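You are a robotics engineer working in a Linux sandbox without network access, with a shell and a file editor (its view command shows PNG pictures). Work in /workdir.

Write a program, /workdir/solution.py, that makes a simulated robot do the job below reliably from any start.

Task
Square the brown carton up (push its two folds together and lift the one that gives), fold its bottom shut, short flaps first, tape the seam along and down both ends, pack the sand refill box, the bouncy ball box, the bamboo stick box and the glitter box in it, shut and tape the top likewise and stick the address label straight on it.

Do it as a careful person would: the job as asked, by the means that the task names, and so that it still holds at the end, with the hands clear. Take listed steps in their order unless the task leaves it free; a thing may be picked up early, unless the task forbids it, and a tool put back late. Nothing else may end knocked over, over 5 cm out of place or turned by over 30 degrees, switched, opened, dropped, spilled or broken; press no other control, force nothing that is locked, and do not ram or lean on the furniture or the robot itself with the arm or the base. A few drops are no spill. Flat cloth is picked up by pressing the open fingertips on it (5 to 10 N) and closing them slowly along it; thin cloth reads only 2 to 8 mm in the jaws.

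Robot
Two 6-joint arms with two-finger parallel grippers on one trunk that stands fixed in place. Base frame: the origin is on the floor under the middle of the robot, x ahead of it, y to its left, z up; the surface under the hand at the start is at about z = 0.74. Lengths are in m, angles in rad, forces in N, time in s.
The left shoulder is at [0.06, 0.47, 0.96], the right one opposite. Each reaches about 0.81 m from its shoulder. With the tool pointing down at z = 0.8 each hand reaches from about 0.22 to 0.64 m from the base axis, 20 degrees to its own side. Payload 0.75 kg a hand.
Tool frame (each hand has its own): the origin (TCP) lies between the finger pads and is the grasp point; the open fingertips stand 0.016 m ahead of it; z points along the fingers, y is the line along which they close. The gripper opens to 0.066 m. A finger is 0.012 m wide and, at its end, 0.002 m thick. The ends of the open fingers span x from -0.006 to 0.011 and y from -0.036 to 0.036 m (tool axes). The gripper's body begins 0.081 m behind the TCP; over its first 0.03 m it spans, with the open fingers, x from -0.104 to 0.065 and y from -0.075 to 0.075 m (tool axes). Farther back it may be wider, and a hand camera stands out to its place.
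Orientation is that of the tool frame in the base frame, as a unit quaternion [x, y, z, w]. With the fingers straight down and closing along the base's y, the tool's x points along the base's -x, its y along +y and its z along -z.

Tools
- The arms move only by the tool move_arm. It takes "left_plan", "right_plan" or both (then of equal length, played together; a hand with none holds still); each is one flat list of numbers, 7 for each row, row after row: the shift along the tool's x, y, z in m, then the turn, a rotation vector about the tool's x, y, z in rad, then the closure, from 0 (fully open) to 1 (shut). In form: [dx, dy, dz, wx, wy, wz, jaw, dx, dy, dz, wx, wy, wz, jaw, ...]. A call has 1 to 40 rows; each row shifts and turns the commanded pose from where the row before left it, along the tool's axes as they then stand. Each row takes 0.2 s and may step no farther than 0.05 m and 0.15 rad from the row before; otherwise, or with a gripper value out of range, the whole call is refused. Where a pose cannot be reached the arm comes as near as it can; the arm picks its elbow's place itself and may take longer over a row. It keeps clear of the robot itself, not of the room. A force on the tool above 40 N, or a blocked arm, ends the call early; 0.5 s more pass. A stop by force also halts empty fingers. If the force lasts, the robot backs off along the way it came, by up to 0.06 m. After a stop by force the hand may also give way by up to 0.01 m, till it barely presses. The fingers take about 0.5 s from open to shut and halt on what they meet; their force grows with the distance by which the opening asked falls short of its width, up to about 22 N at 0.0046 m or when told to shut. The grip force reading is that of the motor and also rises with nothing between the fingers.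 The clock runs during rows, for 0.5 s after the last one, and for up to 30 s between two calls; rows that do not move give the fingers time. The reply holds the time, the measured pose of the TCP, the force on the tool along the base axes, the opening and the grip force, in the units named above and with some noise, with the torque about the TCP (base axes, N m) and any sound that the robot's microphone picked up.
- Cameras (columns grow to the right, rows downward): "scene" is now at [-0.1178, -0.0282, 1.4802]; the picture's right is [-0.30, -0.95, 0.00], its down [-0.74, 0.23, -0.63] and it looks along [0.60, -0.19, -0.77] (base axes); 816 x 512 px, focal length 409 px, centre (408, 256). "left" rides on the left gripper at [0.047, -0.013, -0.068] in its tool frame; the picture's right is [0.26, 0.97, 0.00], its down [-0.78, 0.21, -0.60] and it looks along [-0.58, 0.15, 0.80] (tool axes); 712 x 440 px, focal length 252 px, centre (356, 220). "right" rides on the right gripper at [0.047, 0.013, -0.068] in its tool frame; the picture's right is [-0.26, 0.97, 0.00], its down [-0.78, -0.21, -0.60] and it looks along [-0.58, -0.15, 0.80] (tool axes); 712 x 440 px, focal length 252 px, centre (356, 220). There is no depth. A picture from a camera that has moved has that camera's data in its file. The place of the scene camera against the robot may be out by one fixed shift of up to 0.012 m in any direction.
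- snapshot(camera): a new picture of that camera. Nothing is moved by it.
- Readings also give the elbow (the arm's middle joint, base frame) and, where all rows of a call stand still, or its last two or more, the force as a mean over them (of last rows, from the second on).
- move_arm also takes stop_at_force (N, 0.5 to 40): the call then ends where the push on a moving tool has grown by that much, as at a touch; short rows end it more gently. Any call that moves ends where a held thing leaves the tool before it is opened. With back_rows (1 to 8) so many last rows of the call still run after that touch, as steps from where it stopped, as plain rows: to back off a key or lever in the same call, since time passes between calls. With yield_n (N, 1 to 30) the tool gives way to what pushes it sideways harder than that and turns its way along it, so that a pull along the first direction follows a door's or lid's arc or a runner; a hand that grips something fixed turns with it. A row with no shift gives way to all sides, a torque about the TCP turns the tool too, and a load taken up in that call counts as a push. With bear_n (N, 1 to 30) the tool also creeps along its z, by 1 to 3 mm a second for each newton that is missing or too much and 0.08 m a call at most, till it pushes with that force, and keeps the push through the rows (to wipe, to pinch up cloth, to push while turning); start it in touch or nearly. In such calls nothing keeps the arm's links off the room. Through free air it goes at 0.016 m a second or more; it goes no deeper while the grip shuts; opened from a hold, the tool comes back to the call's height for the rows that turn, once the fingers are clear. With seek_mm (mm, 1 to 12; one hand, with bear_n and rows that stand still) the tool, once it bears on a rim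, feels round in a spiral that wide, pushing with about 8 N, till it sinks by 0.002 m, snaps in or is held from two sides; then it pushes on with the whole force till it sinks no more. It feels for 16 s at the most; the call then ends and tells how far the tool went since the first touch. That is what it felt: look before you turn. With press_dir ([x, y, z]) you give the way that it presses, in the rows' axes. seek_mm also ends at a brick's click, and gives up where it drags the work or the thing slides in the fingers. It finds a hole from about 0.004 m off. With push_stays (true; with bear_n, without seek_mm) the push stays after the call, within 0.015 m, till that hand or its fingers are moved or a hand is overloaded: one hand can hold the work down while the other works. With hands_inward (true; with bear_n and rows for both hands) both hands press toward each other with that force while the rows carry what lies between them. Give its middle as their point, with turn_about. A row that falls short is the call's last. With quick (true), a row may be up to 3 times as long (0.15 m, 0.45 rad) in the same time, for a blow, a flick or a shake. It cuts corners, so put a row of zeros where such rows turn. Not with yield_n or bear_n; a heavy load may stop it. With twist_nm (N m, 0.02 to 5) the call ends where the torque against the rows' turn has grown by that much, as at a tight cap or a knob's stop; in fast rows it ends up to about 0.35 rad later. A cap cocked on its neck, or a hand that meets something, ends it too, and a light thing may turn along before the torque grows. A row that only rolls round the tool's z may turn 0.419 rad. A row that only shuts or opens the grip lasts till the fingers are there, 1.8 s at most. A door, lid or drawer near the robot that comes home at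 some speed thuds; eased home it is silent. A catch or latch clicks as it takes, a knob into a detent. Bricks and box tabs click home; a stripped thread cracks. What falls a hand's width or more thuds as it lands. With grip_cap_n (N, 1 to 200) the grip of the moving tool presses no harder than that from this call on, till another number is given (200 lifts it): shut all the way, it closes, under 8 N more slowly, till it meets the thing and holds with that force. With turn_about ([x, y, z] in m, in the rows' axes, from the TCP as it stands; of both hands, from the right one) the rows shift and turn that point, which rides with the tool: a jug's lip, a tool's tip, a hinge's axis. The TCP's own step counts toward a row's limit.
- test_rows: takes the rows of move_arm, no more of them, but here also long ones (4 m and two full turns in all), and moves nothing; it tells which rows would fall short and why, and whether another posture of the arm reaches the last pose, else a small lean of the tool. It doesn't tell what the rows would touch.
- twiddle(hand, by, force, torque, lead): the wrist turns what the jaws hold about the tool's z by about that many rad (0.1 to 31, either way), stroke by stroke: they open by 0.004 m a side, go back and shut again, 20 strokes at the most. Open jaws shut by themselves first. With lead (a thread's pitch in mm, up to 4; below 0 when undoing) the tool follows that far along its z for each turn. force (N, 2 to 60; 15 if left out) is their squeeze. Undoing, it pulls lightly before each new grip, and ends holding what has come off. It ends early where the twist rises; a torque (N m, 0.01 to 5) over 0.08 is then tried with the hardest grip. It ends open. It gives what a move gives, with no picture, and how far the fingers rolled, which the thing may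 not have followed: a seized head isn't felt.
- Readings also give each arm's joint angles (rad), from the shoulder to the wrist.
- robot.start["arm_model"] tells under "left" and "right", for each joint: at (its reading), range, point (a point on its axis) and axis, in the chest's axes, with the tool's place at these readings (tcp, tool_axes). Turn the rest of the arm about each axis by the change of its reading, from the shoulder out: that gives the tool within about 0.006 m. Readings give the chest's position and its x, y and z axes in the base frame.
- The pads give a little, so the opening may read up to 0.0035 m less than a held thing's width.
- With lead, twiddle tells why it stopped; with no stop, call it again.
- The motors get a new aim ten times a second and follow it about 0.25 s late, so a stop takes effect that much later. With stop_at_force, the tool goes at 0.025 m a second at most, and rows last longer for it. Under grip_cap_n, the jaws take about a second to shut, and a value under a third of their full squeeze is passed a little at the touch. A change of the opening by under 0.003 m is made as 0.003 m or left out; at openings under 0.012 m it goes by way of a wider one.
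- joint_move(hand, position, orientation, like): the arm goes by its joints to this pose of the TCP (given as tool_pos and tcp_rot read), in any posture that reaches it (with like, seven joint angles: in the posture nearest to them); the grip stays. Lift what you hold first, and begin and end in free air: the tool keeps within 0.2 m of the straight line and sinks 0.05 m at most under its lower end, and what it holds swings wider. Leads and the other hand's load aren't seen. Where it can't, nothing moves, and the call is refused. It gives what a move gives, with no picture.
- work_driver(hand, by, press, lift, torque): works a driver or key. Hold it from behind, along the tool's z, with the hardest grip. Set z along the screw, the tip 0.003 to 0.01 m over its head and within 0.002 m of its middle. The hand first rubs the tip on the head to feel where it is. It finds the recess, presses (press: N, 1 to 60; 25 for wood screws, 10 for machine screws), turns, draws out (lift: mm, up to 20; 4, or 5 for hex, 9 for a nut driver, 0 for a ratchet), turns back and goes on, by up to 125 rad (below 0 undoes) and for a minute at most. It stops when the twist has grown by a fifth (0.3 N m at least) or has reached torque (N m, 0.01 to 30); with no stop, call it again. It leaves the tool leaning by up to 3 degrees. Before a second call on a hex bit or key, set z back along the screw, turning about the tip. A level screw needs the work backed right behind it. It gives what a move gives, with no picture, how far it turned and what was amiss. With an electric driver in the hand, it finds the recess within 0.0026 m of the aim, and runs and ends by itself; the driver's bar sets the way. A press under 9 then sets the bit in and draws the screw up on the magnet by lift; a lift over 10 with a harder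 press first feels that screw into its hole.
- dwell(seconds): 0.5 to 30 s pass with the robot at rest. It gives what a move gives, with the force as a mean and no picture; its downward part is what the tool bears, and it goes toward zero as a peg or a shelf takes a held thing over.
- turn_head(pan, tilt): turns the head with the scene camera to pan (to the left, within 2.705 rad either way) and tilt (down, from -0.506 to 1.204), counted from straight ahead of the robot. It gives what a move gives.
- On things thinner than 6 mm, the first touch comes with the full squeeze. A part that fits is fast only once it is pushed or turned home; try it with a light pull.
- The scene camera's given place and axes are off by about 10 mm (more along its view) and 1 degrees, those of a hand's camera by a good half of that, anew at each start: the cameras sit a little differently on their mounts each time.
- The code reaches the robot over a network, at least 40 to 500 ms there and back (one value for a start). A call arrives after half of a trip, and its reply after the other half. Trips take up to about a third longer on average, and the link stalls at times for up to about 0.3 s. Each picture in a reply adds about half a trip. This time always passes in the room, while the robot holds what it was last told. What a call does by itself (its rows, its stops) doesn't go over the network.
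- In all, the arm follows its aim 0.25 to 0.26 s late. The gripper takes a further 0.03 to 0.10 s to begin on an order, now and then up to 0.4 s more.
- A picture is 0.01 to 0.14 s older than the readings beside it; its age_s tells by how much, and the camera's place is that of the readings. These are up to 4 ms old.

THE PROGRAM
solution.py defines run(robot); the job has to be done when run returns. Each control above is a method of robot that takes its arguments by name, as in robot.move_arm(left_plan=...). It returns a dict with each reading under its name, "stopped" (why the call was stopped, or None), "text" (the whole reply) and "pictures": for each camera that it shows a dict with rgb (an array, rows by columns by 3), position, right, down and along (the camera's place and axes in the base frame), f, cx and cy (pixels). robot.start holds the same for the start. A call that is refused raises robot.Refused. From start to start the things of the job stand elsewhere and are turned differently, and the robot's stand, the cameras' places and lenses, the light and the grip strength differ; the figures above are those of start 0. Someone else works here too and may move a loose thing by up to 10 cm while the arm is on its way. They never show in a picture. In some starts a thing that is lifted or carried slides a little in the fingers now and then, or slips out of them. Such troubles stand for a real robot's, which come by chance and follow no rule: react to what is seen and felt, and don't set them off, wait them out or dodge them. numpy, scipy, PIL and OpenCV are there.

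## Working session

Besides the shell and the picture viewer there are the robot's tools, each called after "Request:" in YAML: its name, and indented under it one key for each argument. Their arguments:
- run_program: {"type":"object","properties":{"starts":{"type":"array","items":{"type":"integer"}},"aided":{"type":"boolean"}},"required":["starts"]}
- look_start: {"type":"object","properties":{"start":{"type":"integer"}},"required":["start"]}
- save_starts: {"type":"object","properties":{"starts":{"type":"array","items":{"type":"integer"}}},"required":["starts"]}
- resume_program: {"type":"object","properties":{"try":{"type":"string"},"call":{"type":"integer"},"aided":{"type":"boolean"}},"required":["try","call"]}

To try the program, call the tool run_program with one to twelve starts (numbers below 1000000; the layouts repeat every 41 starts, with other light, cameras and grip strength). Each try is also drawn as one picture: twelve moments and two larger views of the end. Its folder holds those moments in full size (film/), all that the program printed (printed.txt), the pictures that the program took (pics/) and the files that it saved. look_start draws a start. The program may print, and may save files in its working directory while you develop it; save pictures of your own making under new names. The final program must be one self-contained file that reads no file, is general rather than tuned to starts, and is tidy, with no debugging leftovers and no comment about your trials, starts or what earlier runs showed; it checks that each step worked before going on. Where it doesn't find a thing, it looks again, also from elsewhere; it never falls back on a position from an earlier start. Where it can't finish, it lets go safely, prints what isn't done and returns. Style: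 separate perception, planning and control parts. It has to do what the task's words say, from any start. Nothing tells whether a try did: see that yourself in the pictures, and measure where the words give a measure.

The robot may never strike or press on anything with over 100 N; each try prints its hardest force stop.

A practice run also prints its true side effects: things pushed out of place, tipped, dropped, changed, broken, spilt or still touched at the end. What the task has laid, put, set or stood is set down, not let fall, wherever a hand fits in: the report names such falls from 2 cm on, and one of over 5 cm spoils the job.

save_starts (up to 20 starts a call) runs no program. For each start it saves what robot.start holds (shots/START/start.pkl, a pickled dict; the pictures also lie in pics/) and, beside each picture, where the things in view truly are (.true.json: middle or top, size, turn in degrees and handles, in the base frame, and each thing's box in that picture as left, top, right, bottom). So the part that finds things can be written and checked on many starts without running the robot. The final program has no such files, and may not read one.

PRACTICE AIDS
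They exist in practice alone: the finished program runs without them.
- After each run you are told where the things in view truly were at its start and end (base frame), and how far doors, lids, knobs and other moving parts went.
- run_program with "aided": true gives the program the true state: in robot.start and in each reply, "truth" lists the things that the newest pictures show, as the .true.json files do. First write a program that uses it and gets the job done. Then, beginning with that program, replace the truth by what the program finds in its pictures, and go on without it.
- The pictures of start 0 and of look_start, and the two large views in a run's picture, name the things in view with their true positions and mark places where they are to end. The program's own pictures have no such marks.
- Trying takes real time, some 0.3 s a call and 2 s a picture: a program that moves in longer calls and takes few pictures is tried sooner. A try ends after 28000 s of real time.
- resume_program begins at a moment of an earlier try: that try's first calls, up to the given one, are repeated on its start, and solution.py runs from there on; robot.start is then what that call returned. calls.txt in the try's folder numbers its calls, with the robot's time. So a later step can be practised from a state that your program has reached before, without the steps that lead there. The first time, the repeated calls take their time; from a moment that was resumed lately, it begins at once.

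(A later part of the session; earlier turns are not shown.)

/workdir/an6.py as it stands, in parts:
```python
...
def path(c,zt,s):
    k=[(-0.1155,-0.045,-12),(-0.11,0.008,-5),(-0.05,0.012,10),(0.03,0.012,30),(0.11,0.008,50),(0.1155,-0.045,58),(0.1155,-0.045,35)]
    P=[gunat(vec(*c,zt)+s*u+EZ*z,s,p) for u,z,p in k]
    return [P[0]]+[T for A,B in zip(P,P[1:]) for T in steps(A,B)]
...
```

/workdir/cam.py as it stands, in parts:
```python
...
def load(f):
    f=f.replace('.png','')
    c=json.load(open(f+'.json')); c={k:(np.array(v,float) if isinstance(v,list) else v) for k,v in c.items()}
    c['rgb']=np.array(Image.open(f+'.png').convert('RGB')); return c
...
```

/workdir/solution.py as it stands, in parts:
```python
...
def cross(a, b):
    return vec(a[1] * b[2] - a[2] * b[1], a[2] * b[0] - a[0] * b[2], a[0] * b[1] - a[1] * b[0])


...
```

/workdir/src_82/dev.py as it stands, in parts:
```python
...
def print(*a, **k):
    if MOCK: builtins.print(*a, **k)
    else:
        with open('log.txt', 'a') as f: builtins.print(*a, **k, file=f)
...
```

View /workdir/v/a.png

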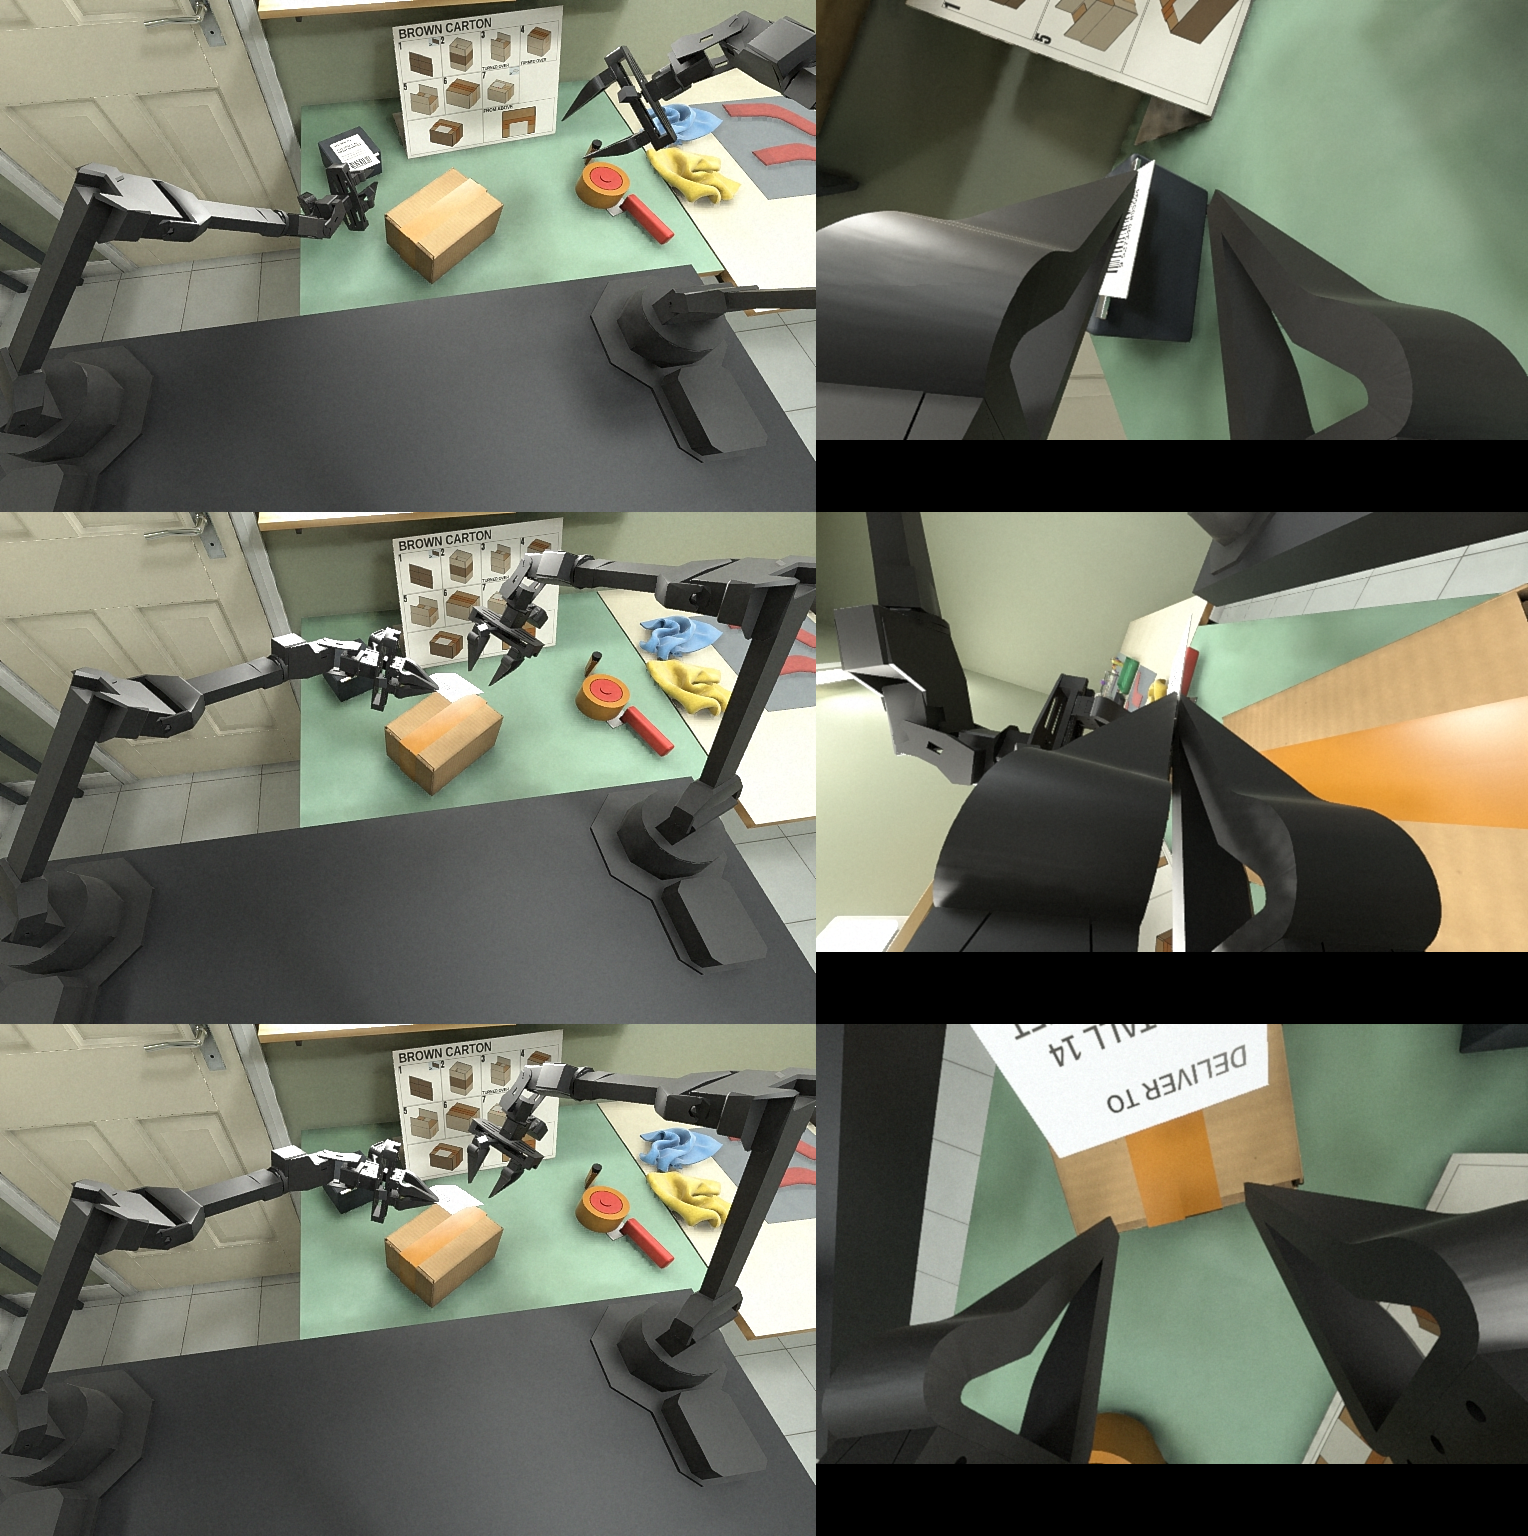

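View /workdir/v/b.png

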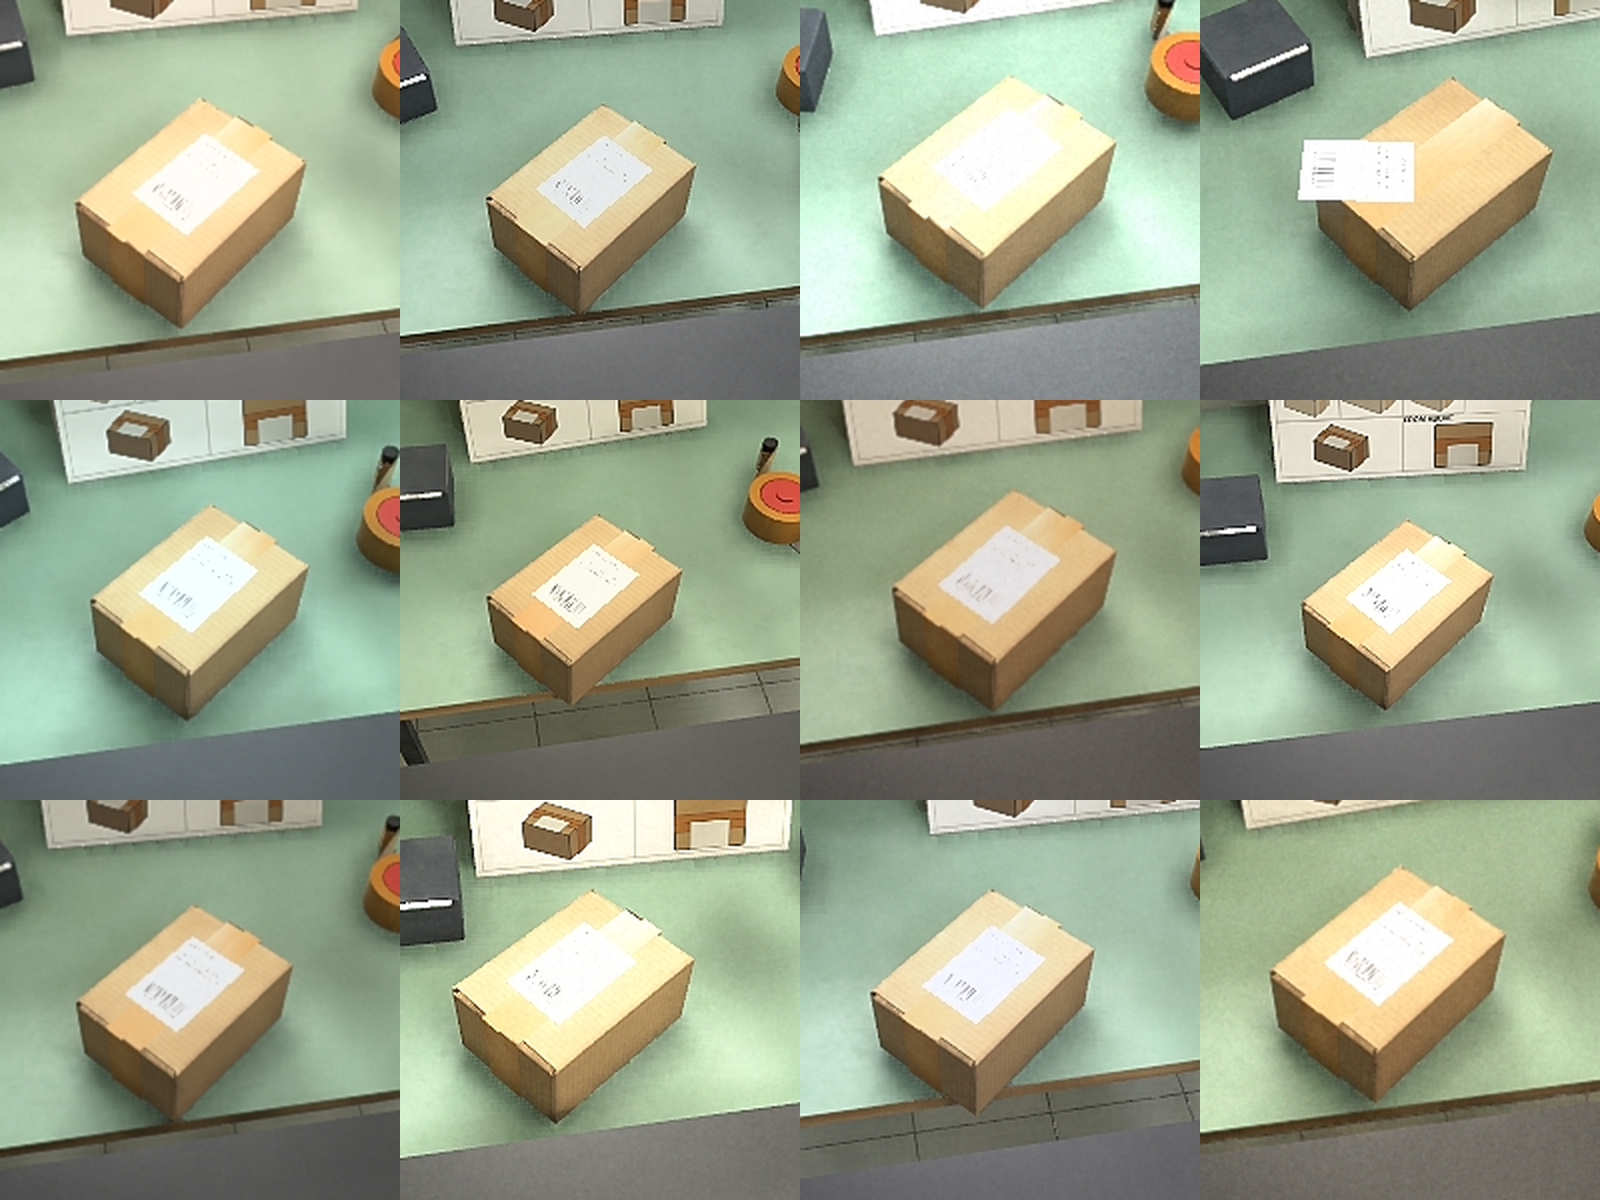

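```bash
cd /workdir; cat > a_.py <<'E'
import json,glob,cv2,numpy as np,os
ends={77:((.44,-.195),(.31,-.039)),79:((.428,-.199),(.3,-.04)),72:((.43,-.192),(.307,-.029)),80:((.424,-.24),(.31,-.071)),125:((.425,-.201),(.299,-.041)),170:((.448,-.199),(.328,-.034)),215:((.432,-.2),(.307,-.039)),260:((.426,-.201),(.298,-.042)),305:((.43,-.203),(.303,-.043)),350:((.412,-.19),(.294,-.024)),395:((.452,-.179),(.321,-.023)),440:((.437,-.198),(.31,-.039))}
lab={77:-142,79:-143,72:-144,80:170,125:-141,170:-142,215:-140,260:-142,305:-142,350:-144,395:-140,440:-142}
out=np.zeros((4*240,6*300,3),np.uint8)
for i,(n,(r,l)) in enumerate(ends.items()):
    r,l=np.array(r),np.array(l); nrm=np.append((r-l)/np.linalg.norm(r-l),0); c=np.append(r,.792); u=np.cross([0,0,1],nrm)
    print(n,'label off by %.1f deg'%((lab[n]+90-np.degrees(np.arctan2(nrm[1],nrm[0]))+90)%180-90),end='; ')
    fs=sorted(glob.glob(f'runs/082_start{n}/pics/*_right.json'))
    k=lambda f:int(os.path.basename(f).split('_')[0])
    cand=[]
    for f in fs:
        j=json.load(open(f)); j=j.get('camera',j) if isinstance(j.get('camera'),dict) else j
        p=np.array(j['position']); d=p-c; cosv=d@nrm/np.linalg.norm(d)
        R=np.array([j['right'],j['down'],j['along']]); q=R@(c-p)
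        if q[2]>0.05 and abs(q[0]/q[2])<1.3 and abs(q[1]/q[2])<0.85 and cosv>0.15: cand.append((k(f),f,j,R,p))
    top=[x for x in cand if x[0]>0.68*k(fs[-1])]
    for m,x in enumerate(top[-2:]):
        _,f,j,R,p=x
        a,b=np.meshgrid(np.linspace(-.1,.1,300),np.linspace(.08,-.08,240))
        P=c+a[...,None]*u+b[...,None]*np.array([0,0,1.]); Q=(P-p)@R.T
        im=cv2.remap(cv2.imread(f[:-5]+'.png'),(j['cx']+j['f']*Q[...,0]/Q[...,2]).astype('f'),(j['cy']+j['f']*Q[...,1]/Q[...,2]).astype('f'),cv2.INTER_CUBIC)
        im=np.clip(im*1.5,0,255).astype(np.uint8); cv2.putText(im,f'{n}/{x[0]}',(4,230),0,.6,(0,255,255),1)
        s=2*i+m; out[240*(s//6):240*(s//6+1),300*(s%6):300*(s%6+1)]=im
cv2.imwrite('v/a.png',out)
E
timeout 100 python3 a_.py; echo; cmp solution.py runs/082_start77/solution.py && echo same
```

```text
77 label off by -1.8 deg; 79 label off by -1.8 deg; 72 label off by -1.0 deg; 80 label off by -44.0 deg; 125 label off by 0.8 deg; 170 label off by 2.0 deg; 215 label off by 2.2 deg; 260 label off by -0.8 deg; 305 label off by -0.4 deg; 350 label off by 0.6 deg; 395 label off by -0.0 deg; 440 label off by -0.6 deg; 
same
```

View /workdir/v/a.png

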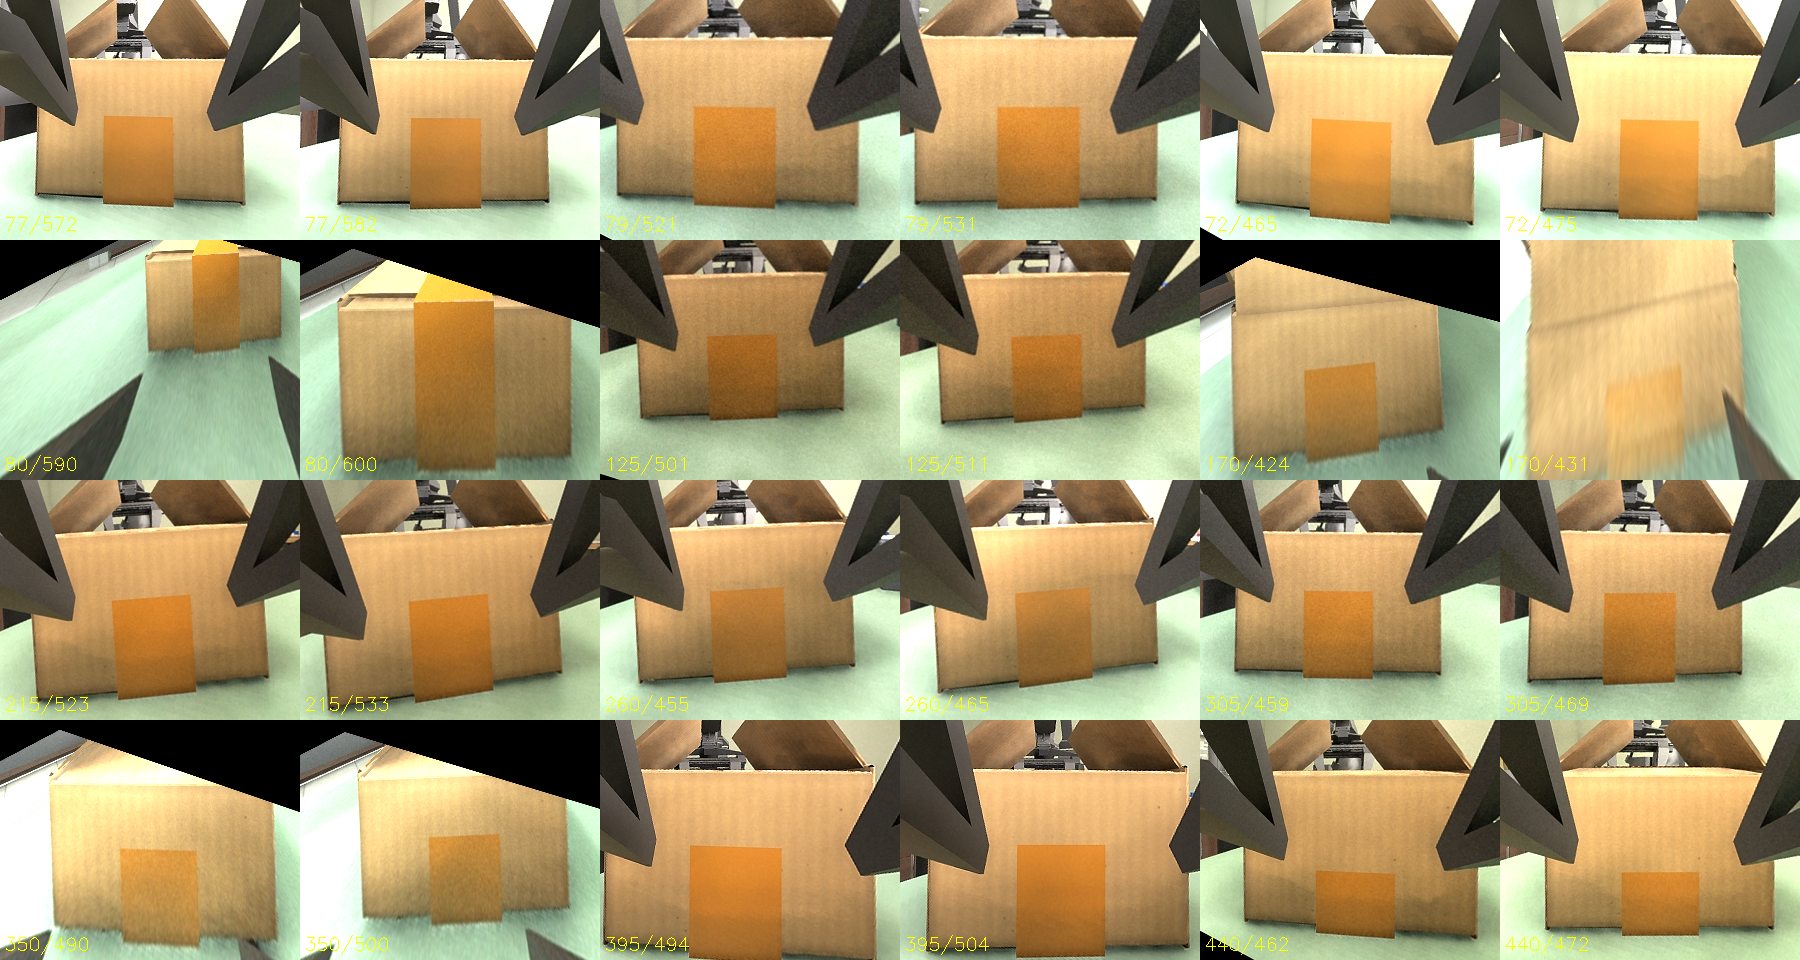

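```bash
cd /workdir; python3 - <<'E'
import glob,os
for n in (77,79,72,80,125,170,215,260,305,350,395,440):
    calls=[l.split() for l in open(f'runs/082_start{n}/calls.txt') if l[0].isdigit()]
    dw=[round(float(c[1])-float(calls[i-1][1])) for i,c in enumerate(calls) if c[3]=='dwell' and i and float(c[1])-float(calls[i-1][1])>10]
    p=[os.path.basename(f).split('_')[1][0] for f in sorted(glob.glob(f'runs/082_start{n}/pics/*.png'))]
    print(n,'long holds',dw,len(p),''.join(p)[-95:])
E
python3 - <<'E'
from PIL import Image
import glob
W=Image.new('RGB',(1920,1800))
for i,n in enumerate((77,79,125,170,215,260,305,350,395)):
    W.paste(Image.open(f'/workdir/runs/082_start{n}/film.png').convert('RGB').crop((0,0,1280,600)).resize((960,450)),(960*(i%2),450*(i//2))) if i<8 else None
W.save('/workdir/v/a.png')
E
```

```text
77 long holds [15, 19] 174 rsssssssrslrsslsrslslrsslrslrsrsrsrsrsrsrsrsrsrsrsrsrslrslrslrslrslrslrslrslrsrslrsslsrslslrsss
79 long holds [15, 19, 29, 29] 169 rslrslrsrslrsslsrslslrsslrslrsrsrsrsrsrsrsrsrsrsrsrsrslrslrslrslrslrslrslrslrsrslrsslsrslslrsss
72 long holds [15, 19] 179 srsrsrsrsrsrsrsrsrsrsrsrslrslrslrslrslrslrslrslrsrslrsslsrslslrssssssslrssssssslrssssssslrsssss
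80 long holds [15, 19, 29, 29] 181 sslsrslslrsslrslrsrsrsrsrsrsrsrsrsrsrsrsrslrslrslrslrslrslrsrslrsslsrslrslrslslrsssrsssssssssss
125 long holds [14, 19] 167 lrslrslrsrslrsslsrslslrsslrslrsrsrsrsrsrsrsrsrsrsrsrsrslrslrslrslrslrslrslrslrsrslrsslsrslsrsss
170 long holds [15, 19] 144 rslrslrslrslrsrslrsslsrslslrsslrslrsrsrsrsrsrsrsrsrsrsrsrsrslrslrslrslrslrslrsrslrsslsrslslrsss
215 long holds [15, 19, 29, 29] 169 rslrslrsrslrsslsrslslrsslrslrsrsrsrsrsrsrsrsrsrsrsrsrslrslrslrslrslrslrslrslrsrslrsslsrslslrsss
260 long holds [15, 19] 146 rslrslrsrslrsslsrslslrsslrslrsrsrsrsrsrsrsrsrsrsrsrsrslrslrslrslrslrslrslrslrsrslrsslsrslslrsss
305 long holds [15, 19] 147 slrslrsrslrsslsrslslrsslrslrsrsrsrsrsrsrsrsrsrsrsrsrslrslrslrslrslrslrslrslrsrslrsslsrslslrsssr
350 long holds [15, 19] 160 rslrslrsrslrsslsrslslrsslrslrsrsrsrsrsrsrsrsrsrsrsrsrslrslrslrslrslrslrslrslrsrslrsslsrslslrsss
395 long holds [15, 19] 159 rslrsrslrsslssrsrslslrsslrslrsrsrsrsrsrsrsrsrsrsrsrsrslrslrslrslrslrslrslrslrsrslrsslsrslslrsss
440 long holds [15, 19] 146 rslrslrsrslrsslsrslslrsslrslrsrsrsrsrsrsrsrsrsrsrsrsrslrslrslrslrslrslrslrslrsrslrsslsrslslrsss
```

View /workdir/v/a.png

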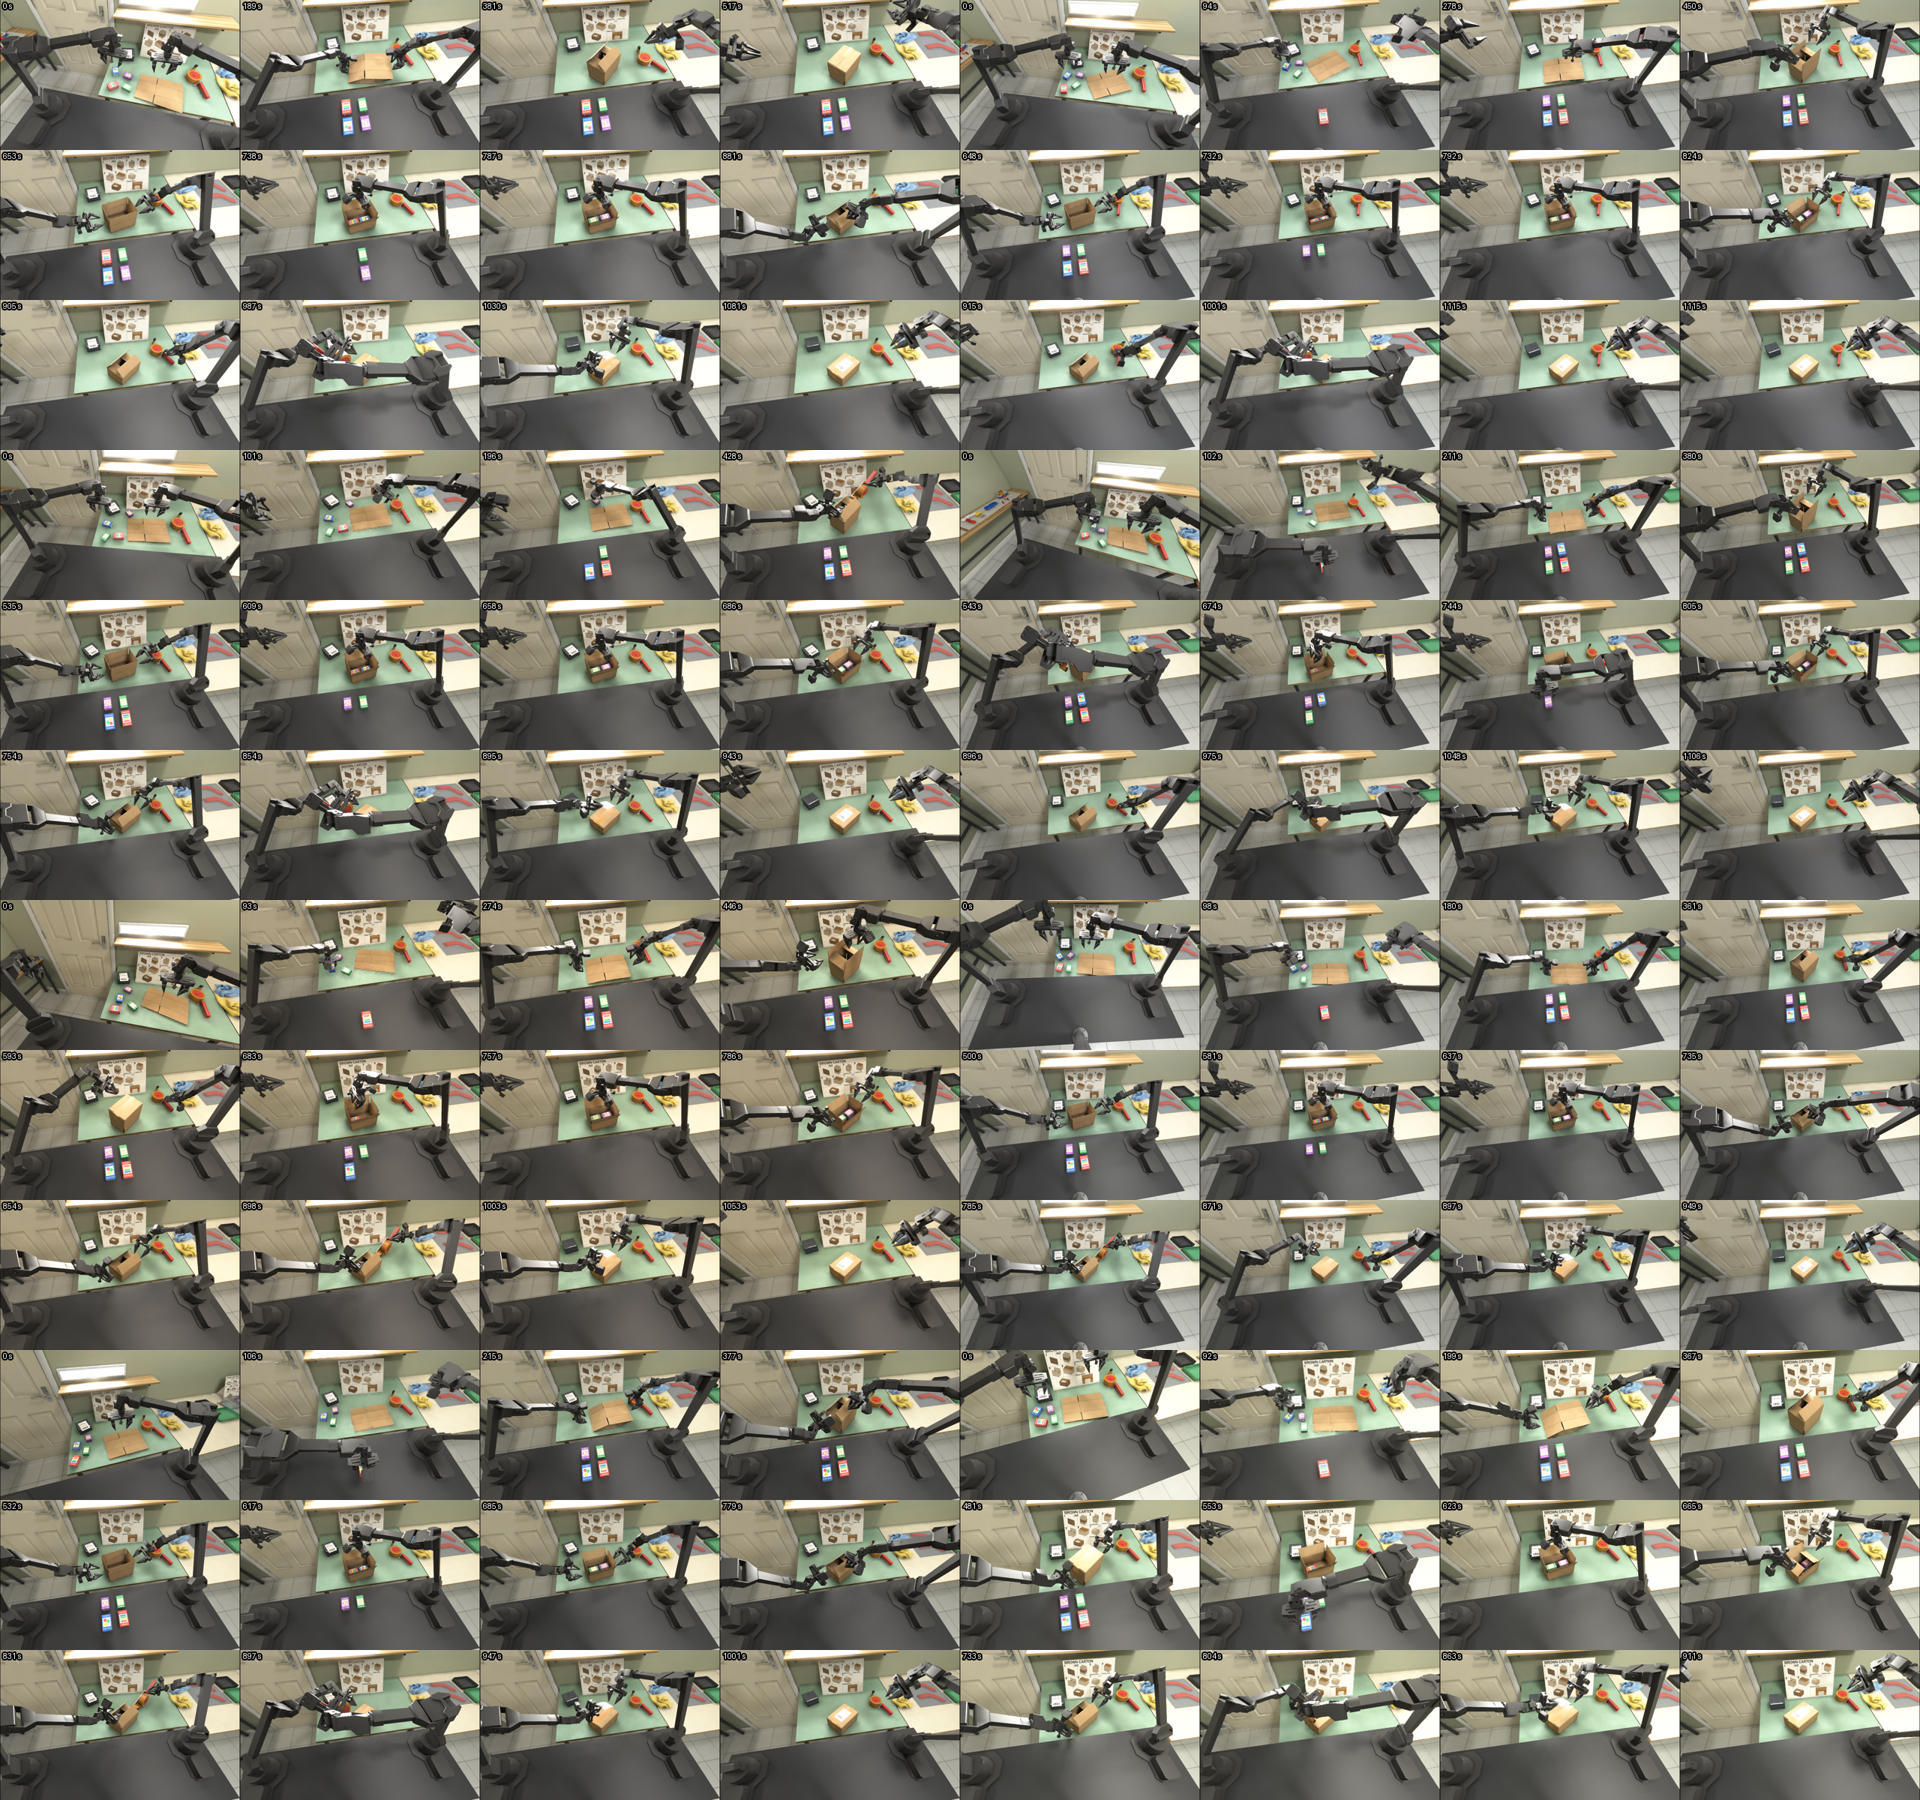

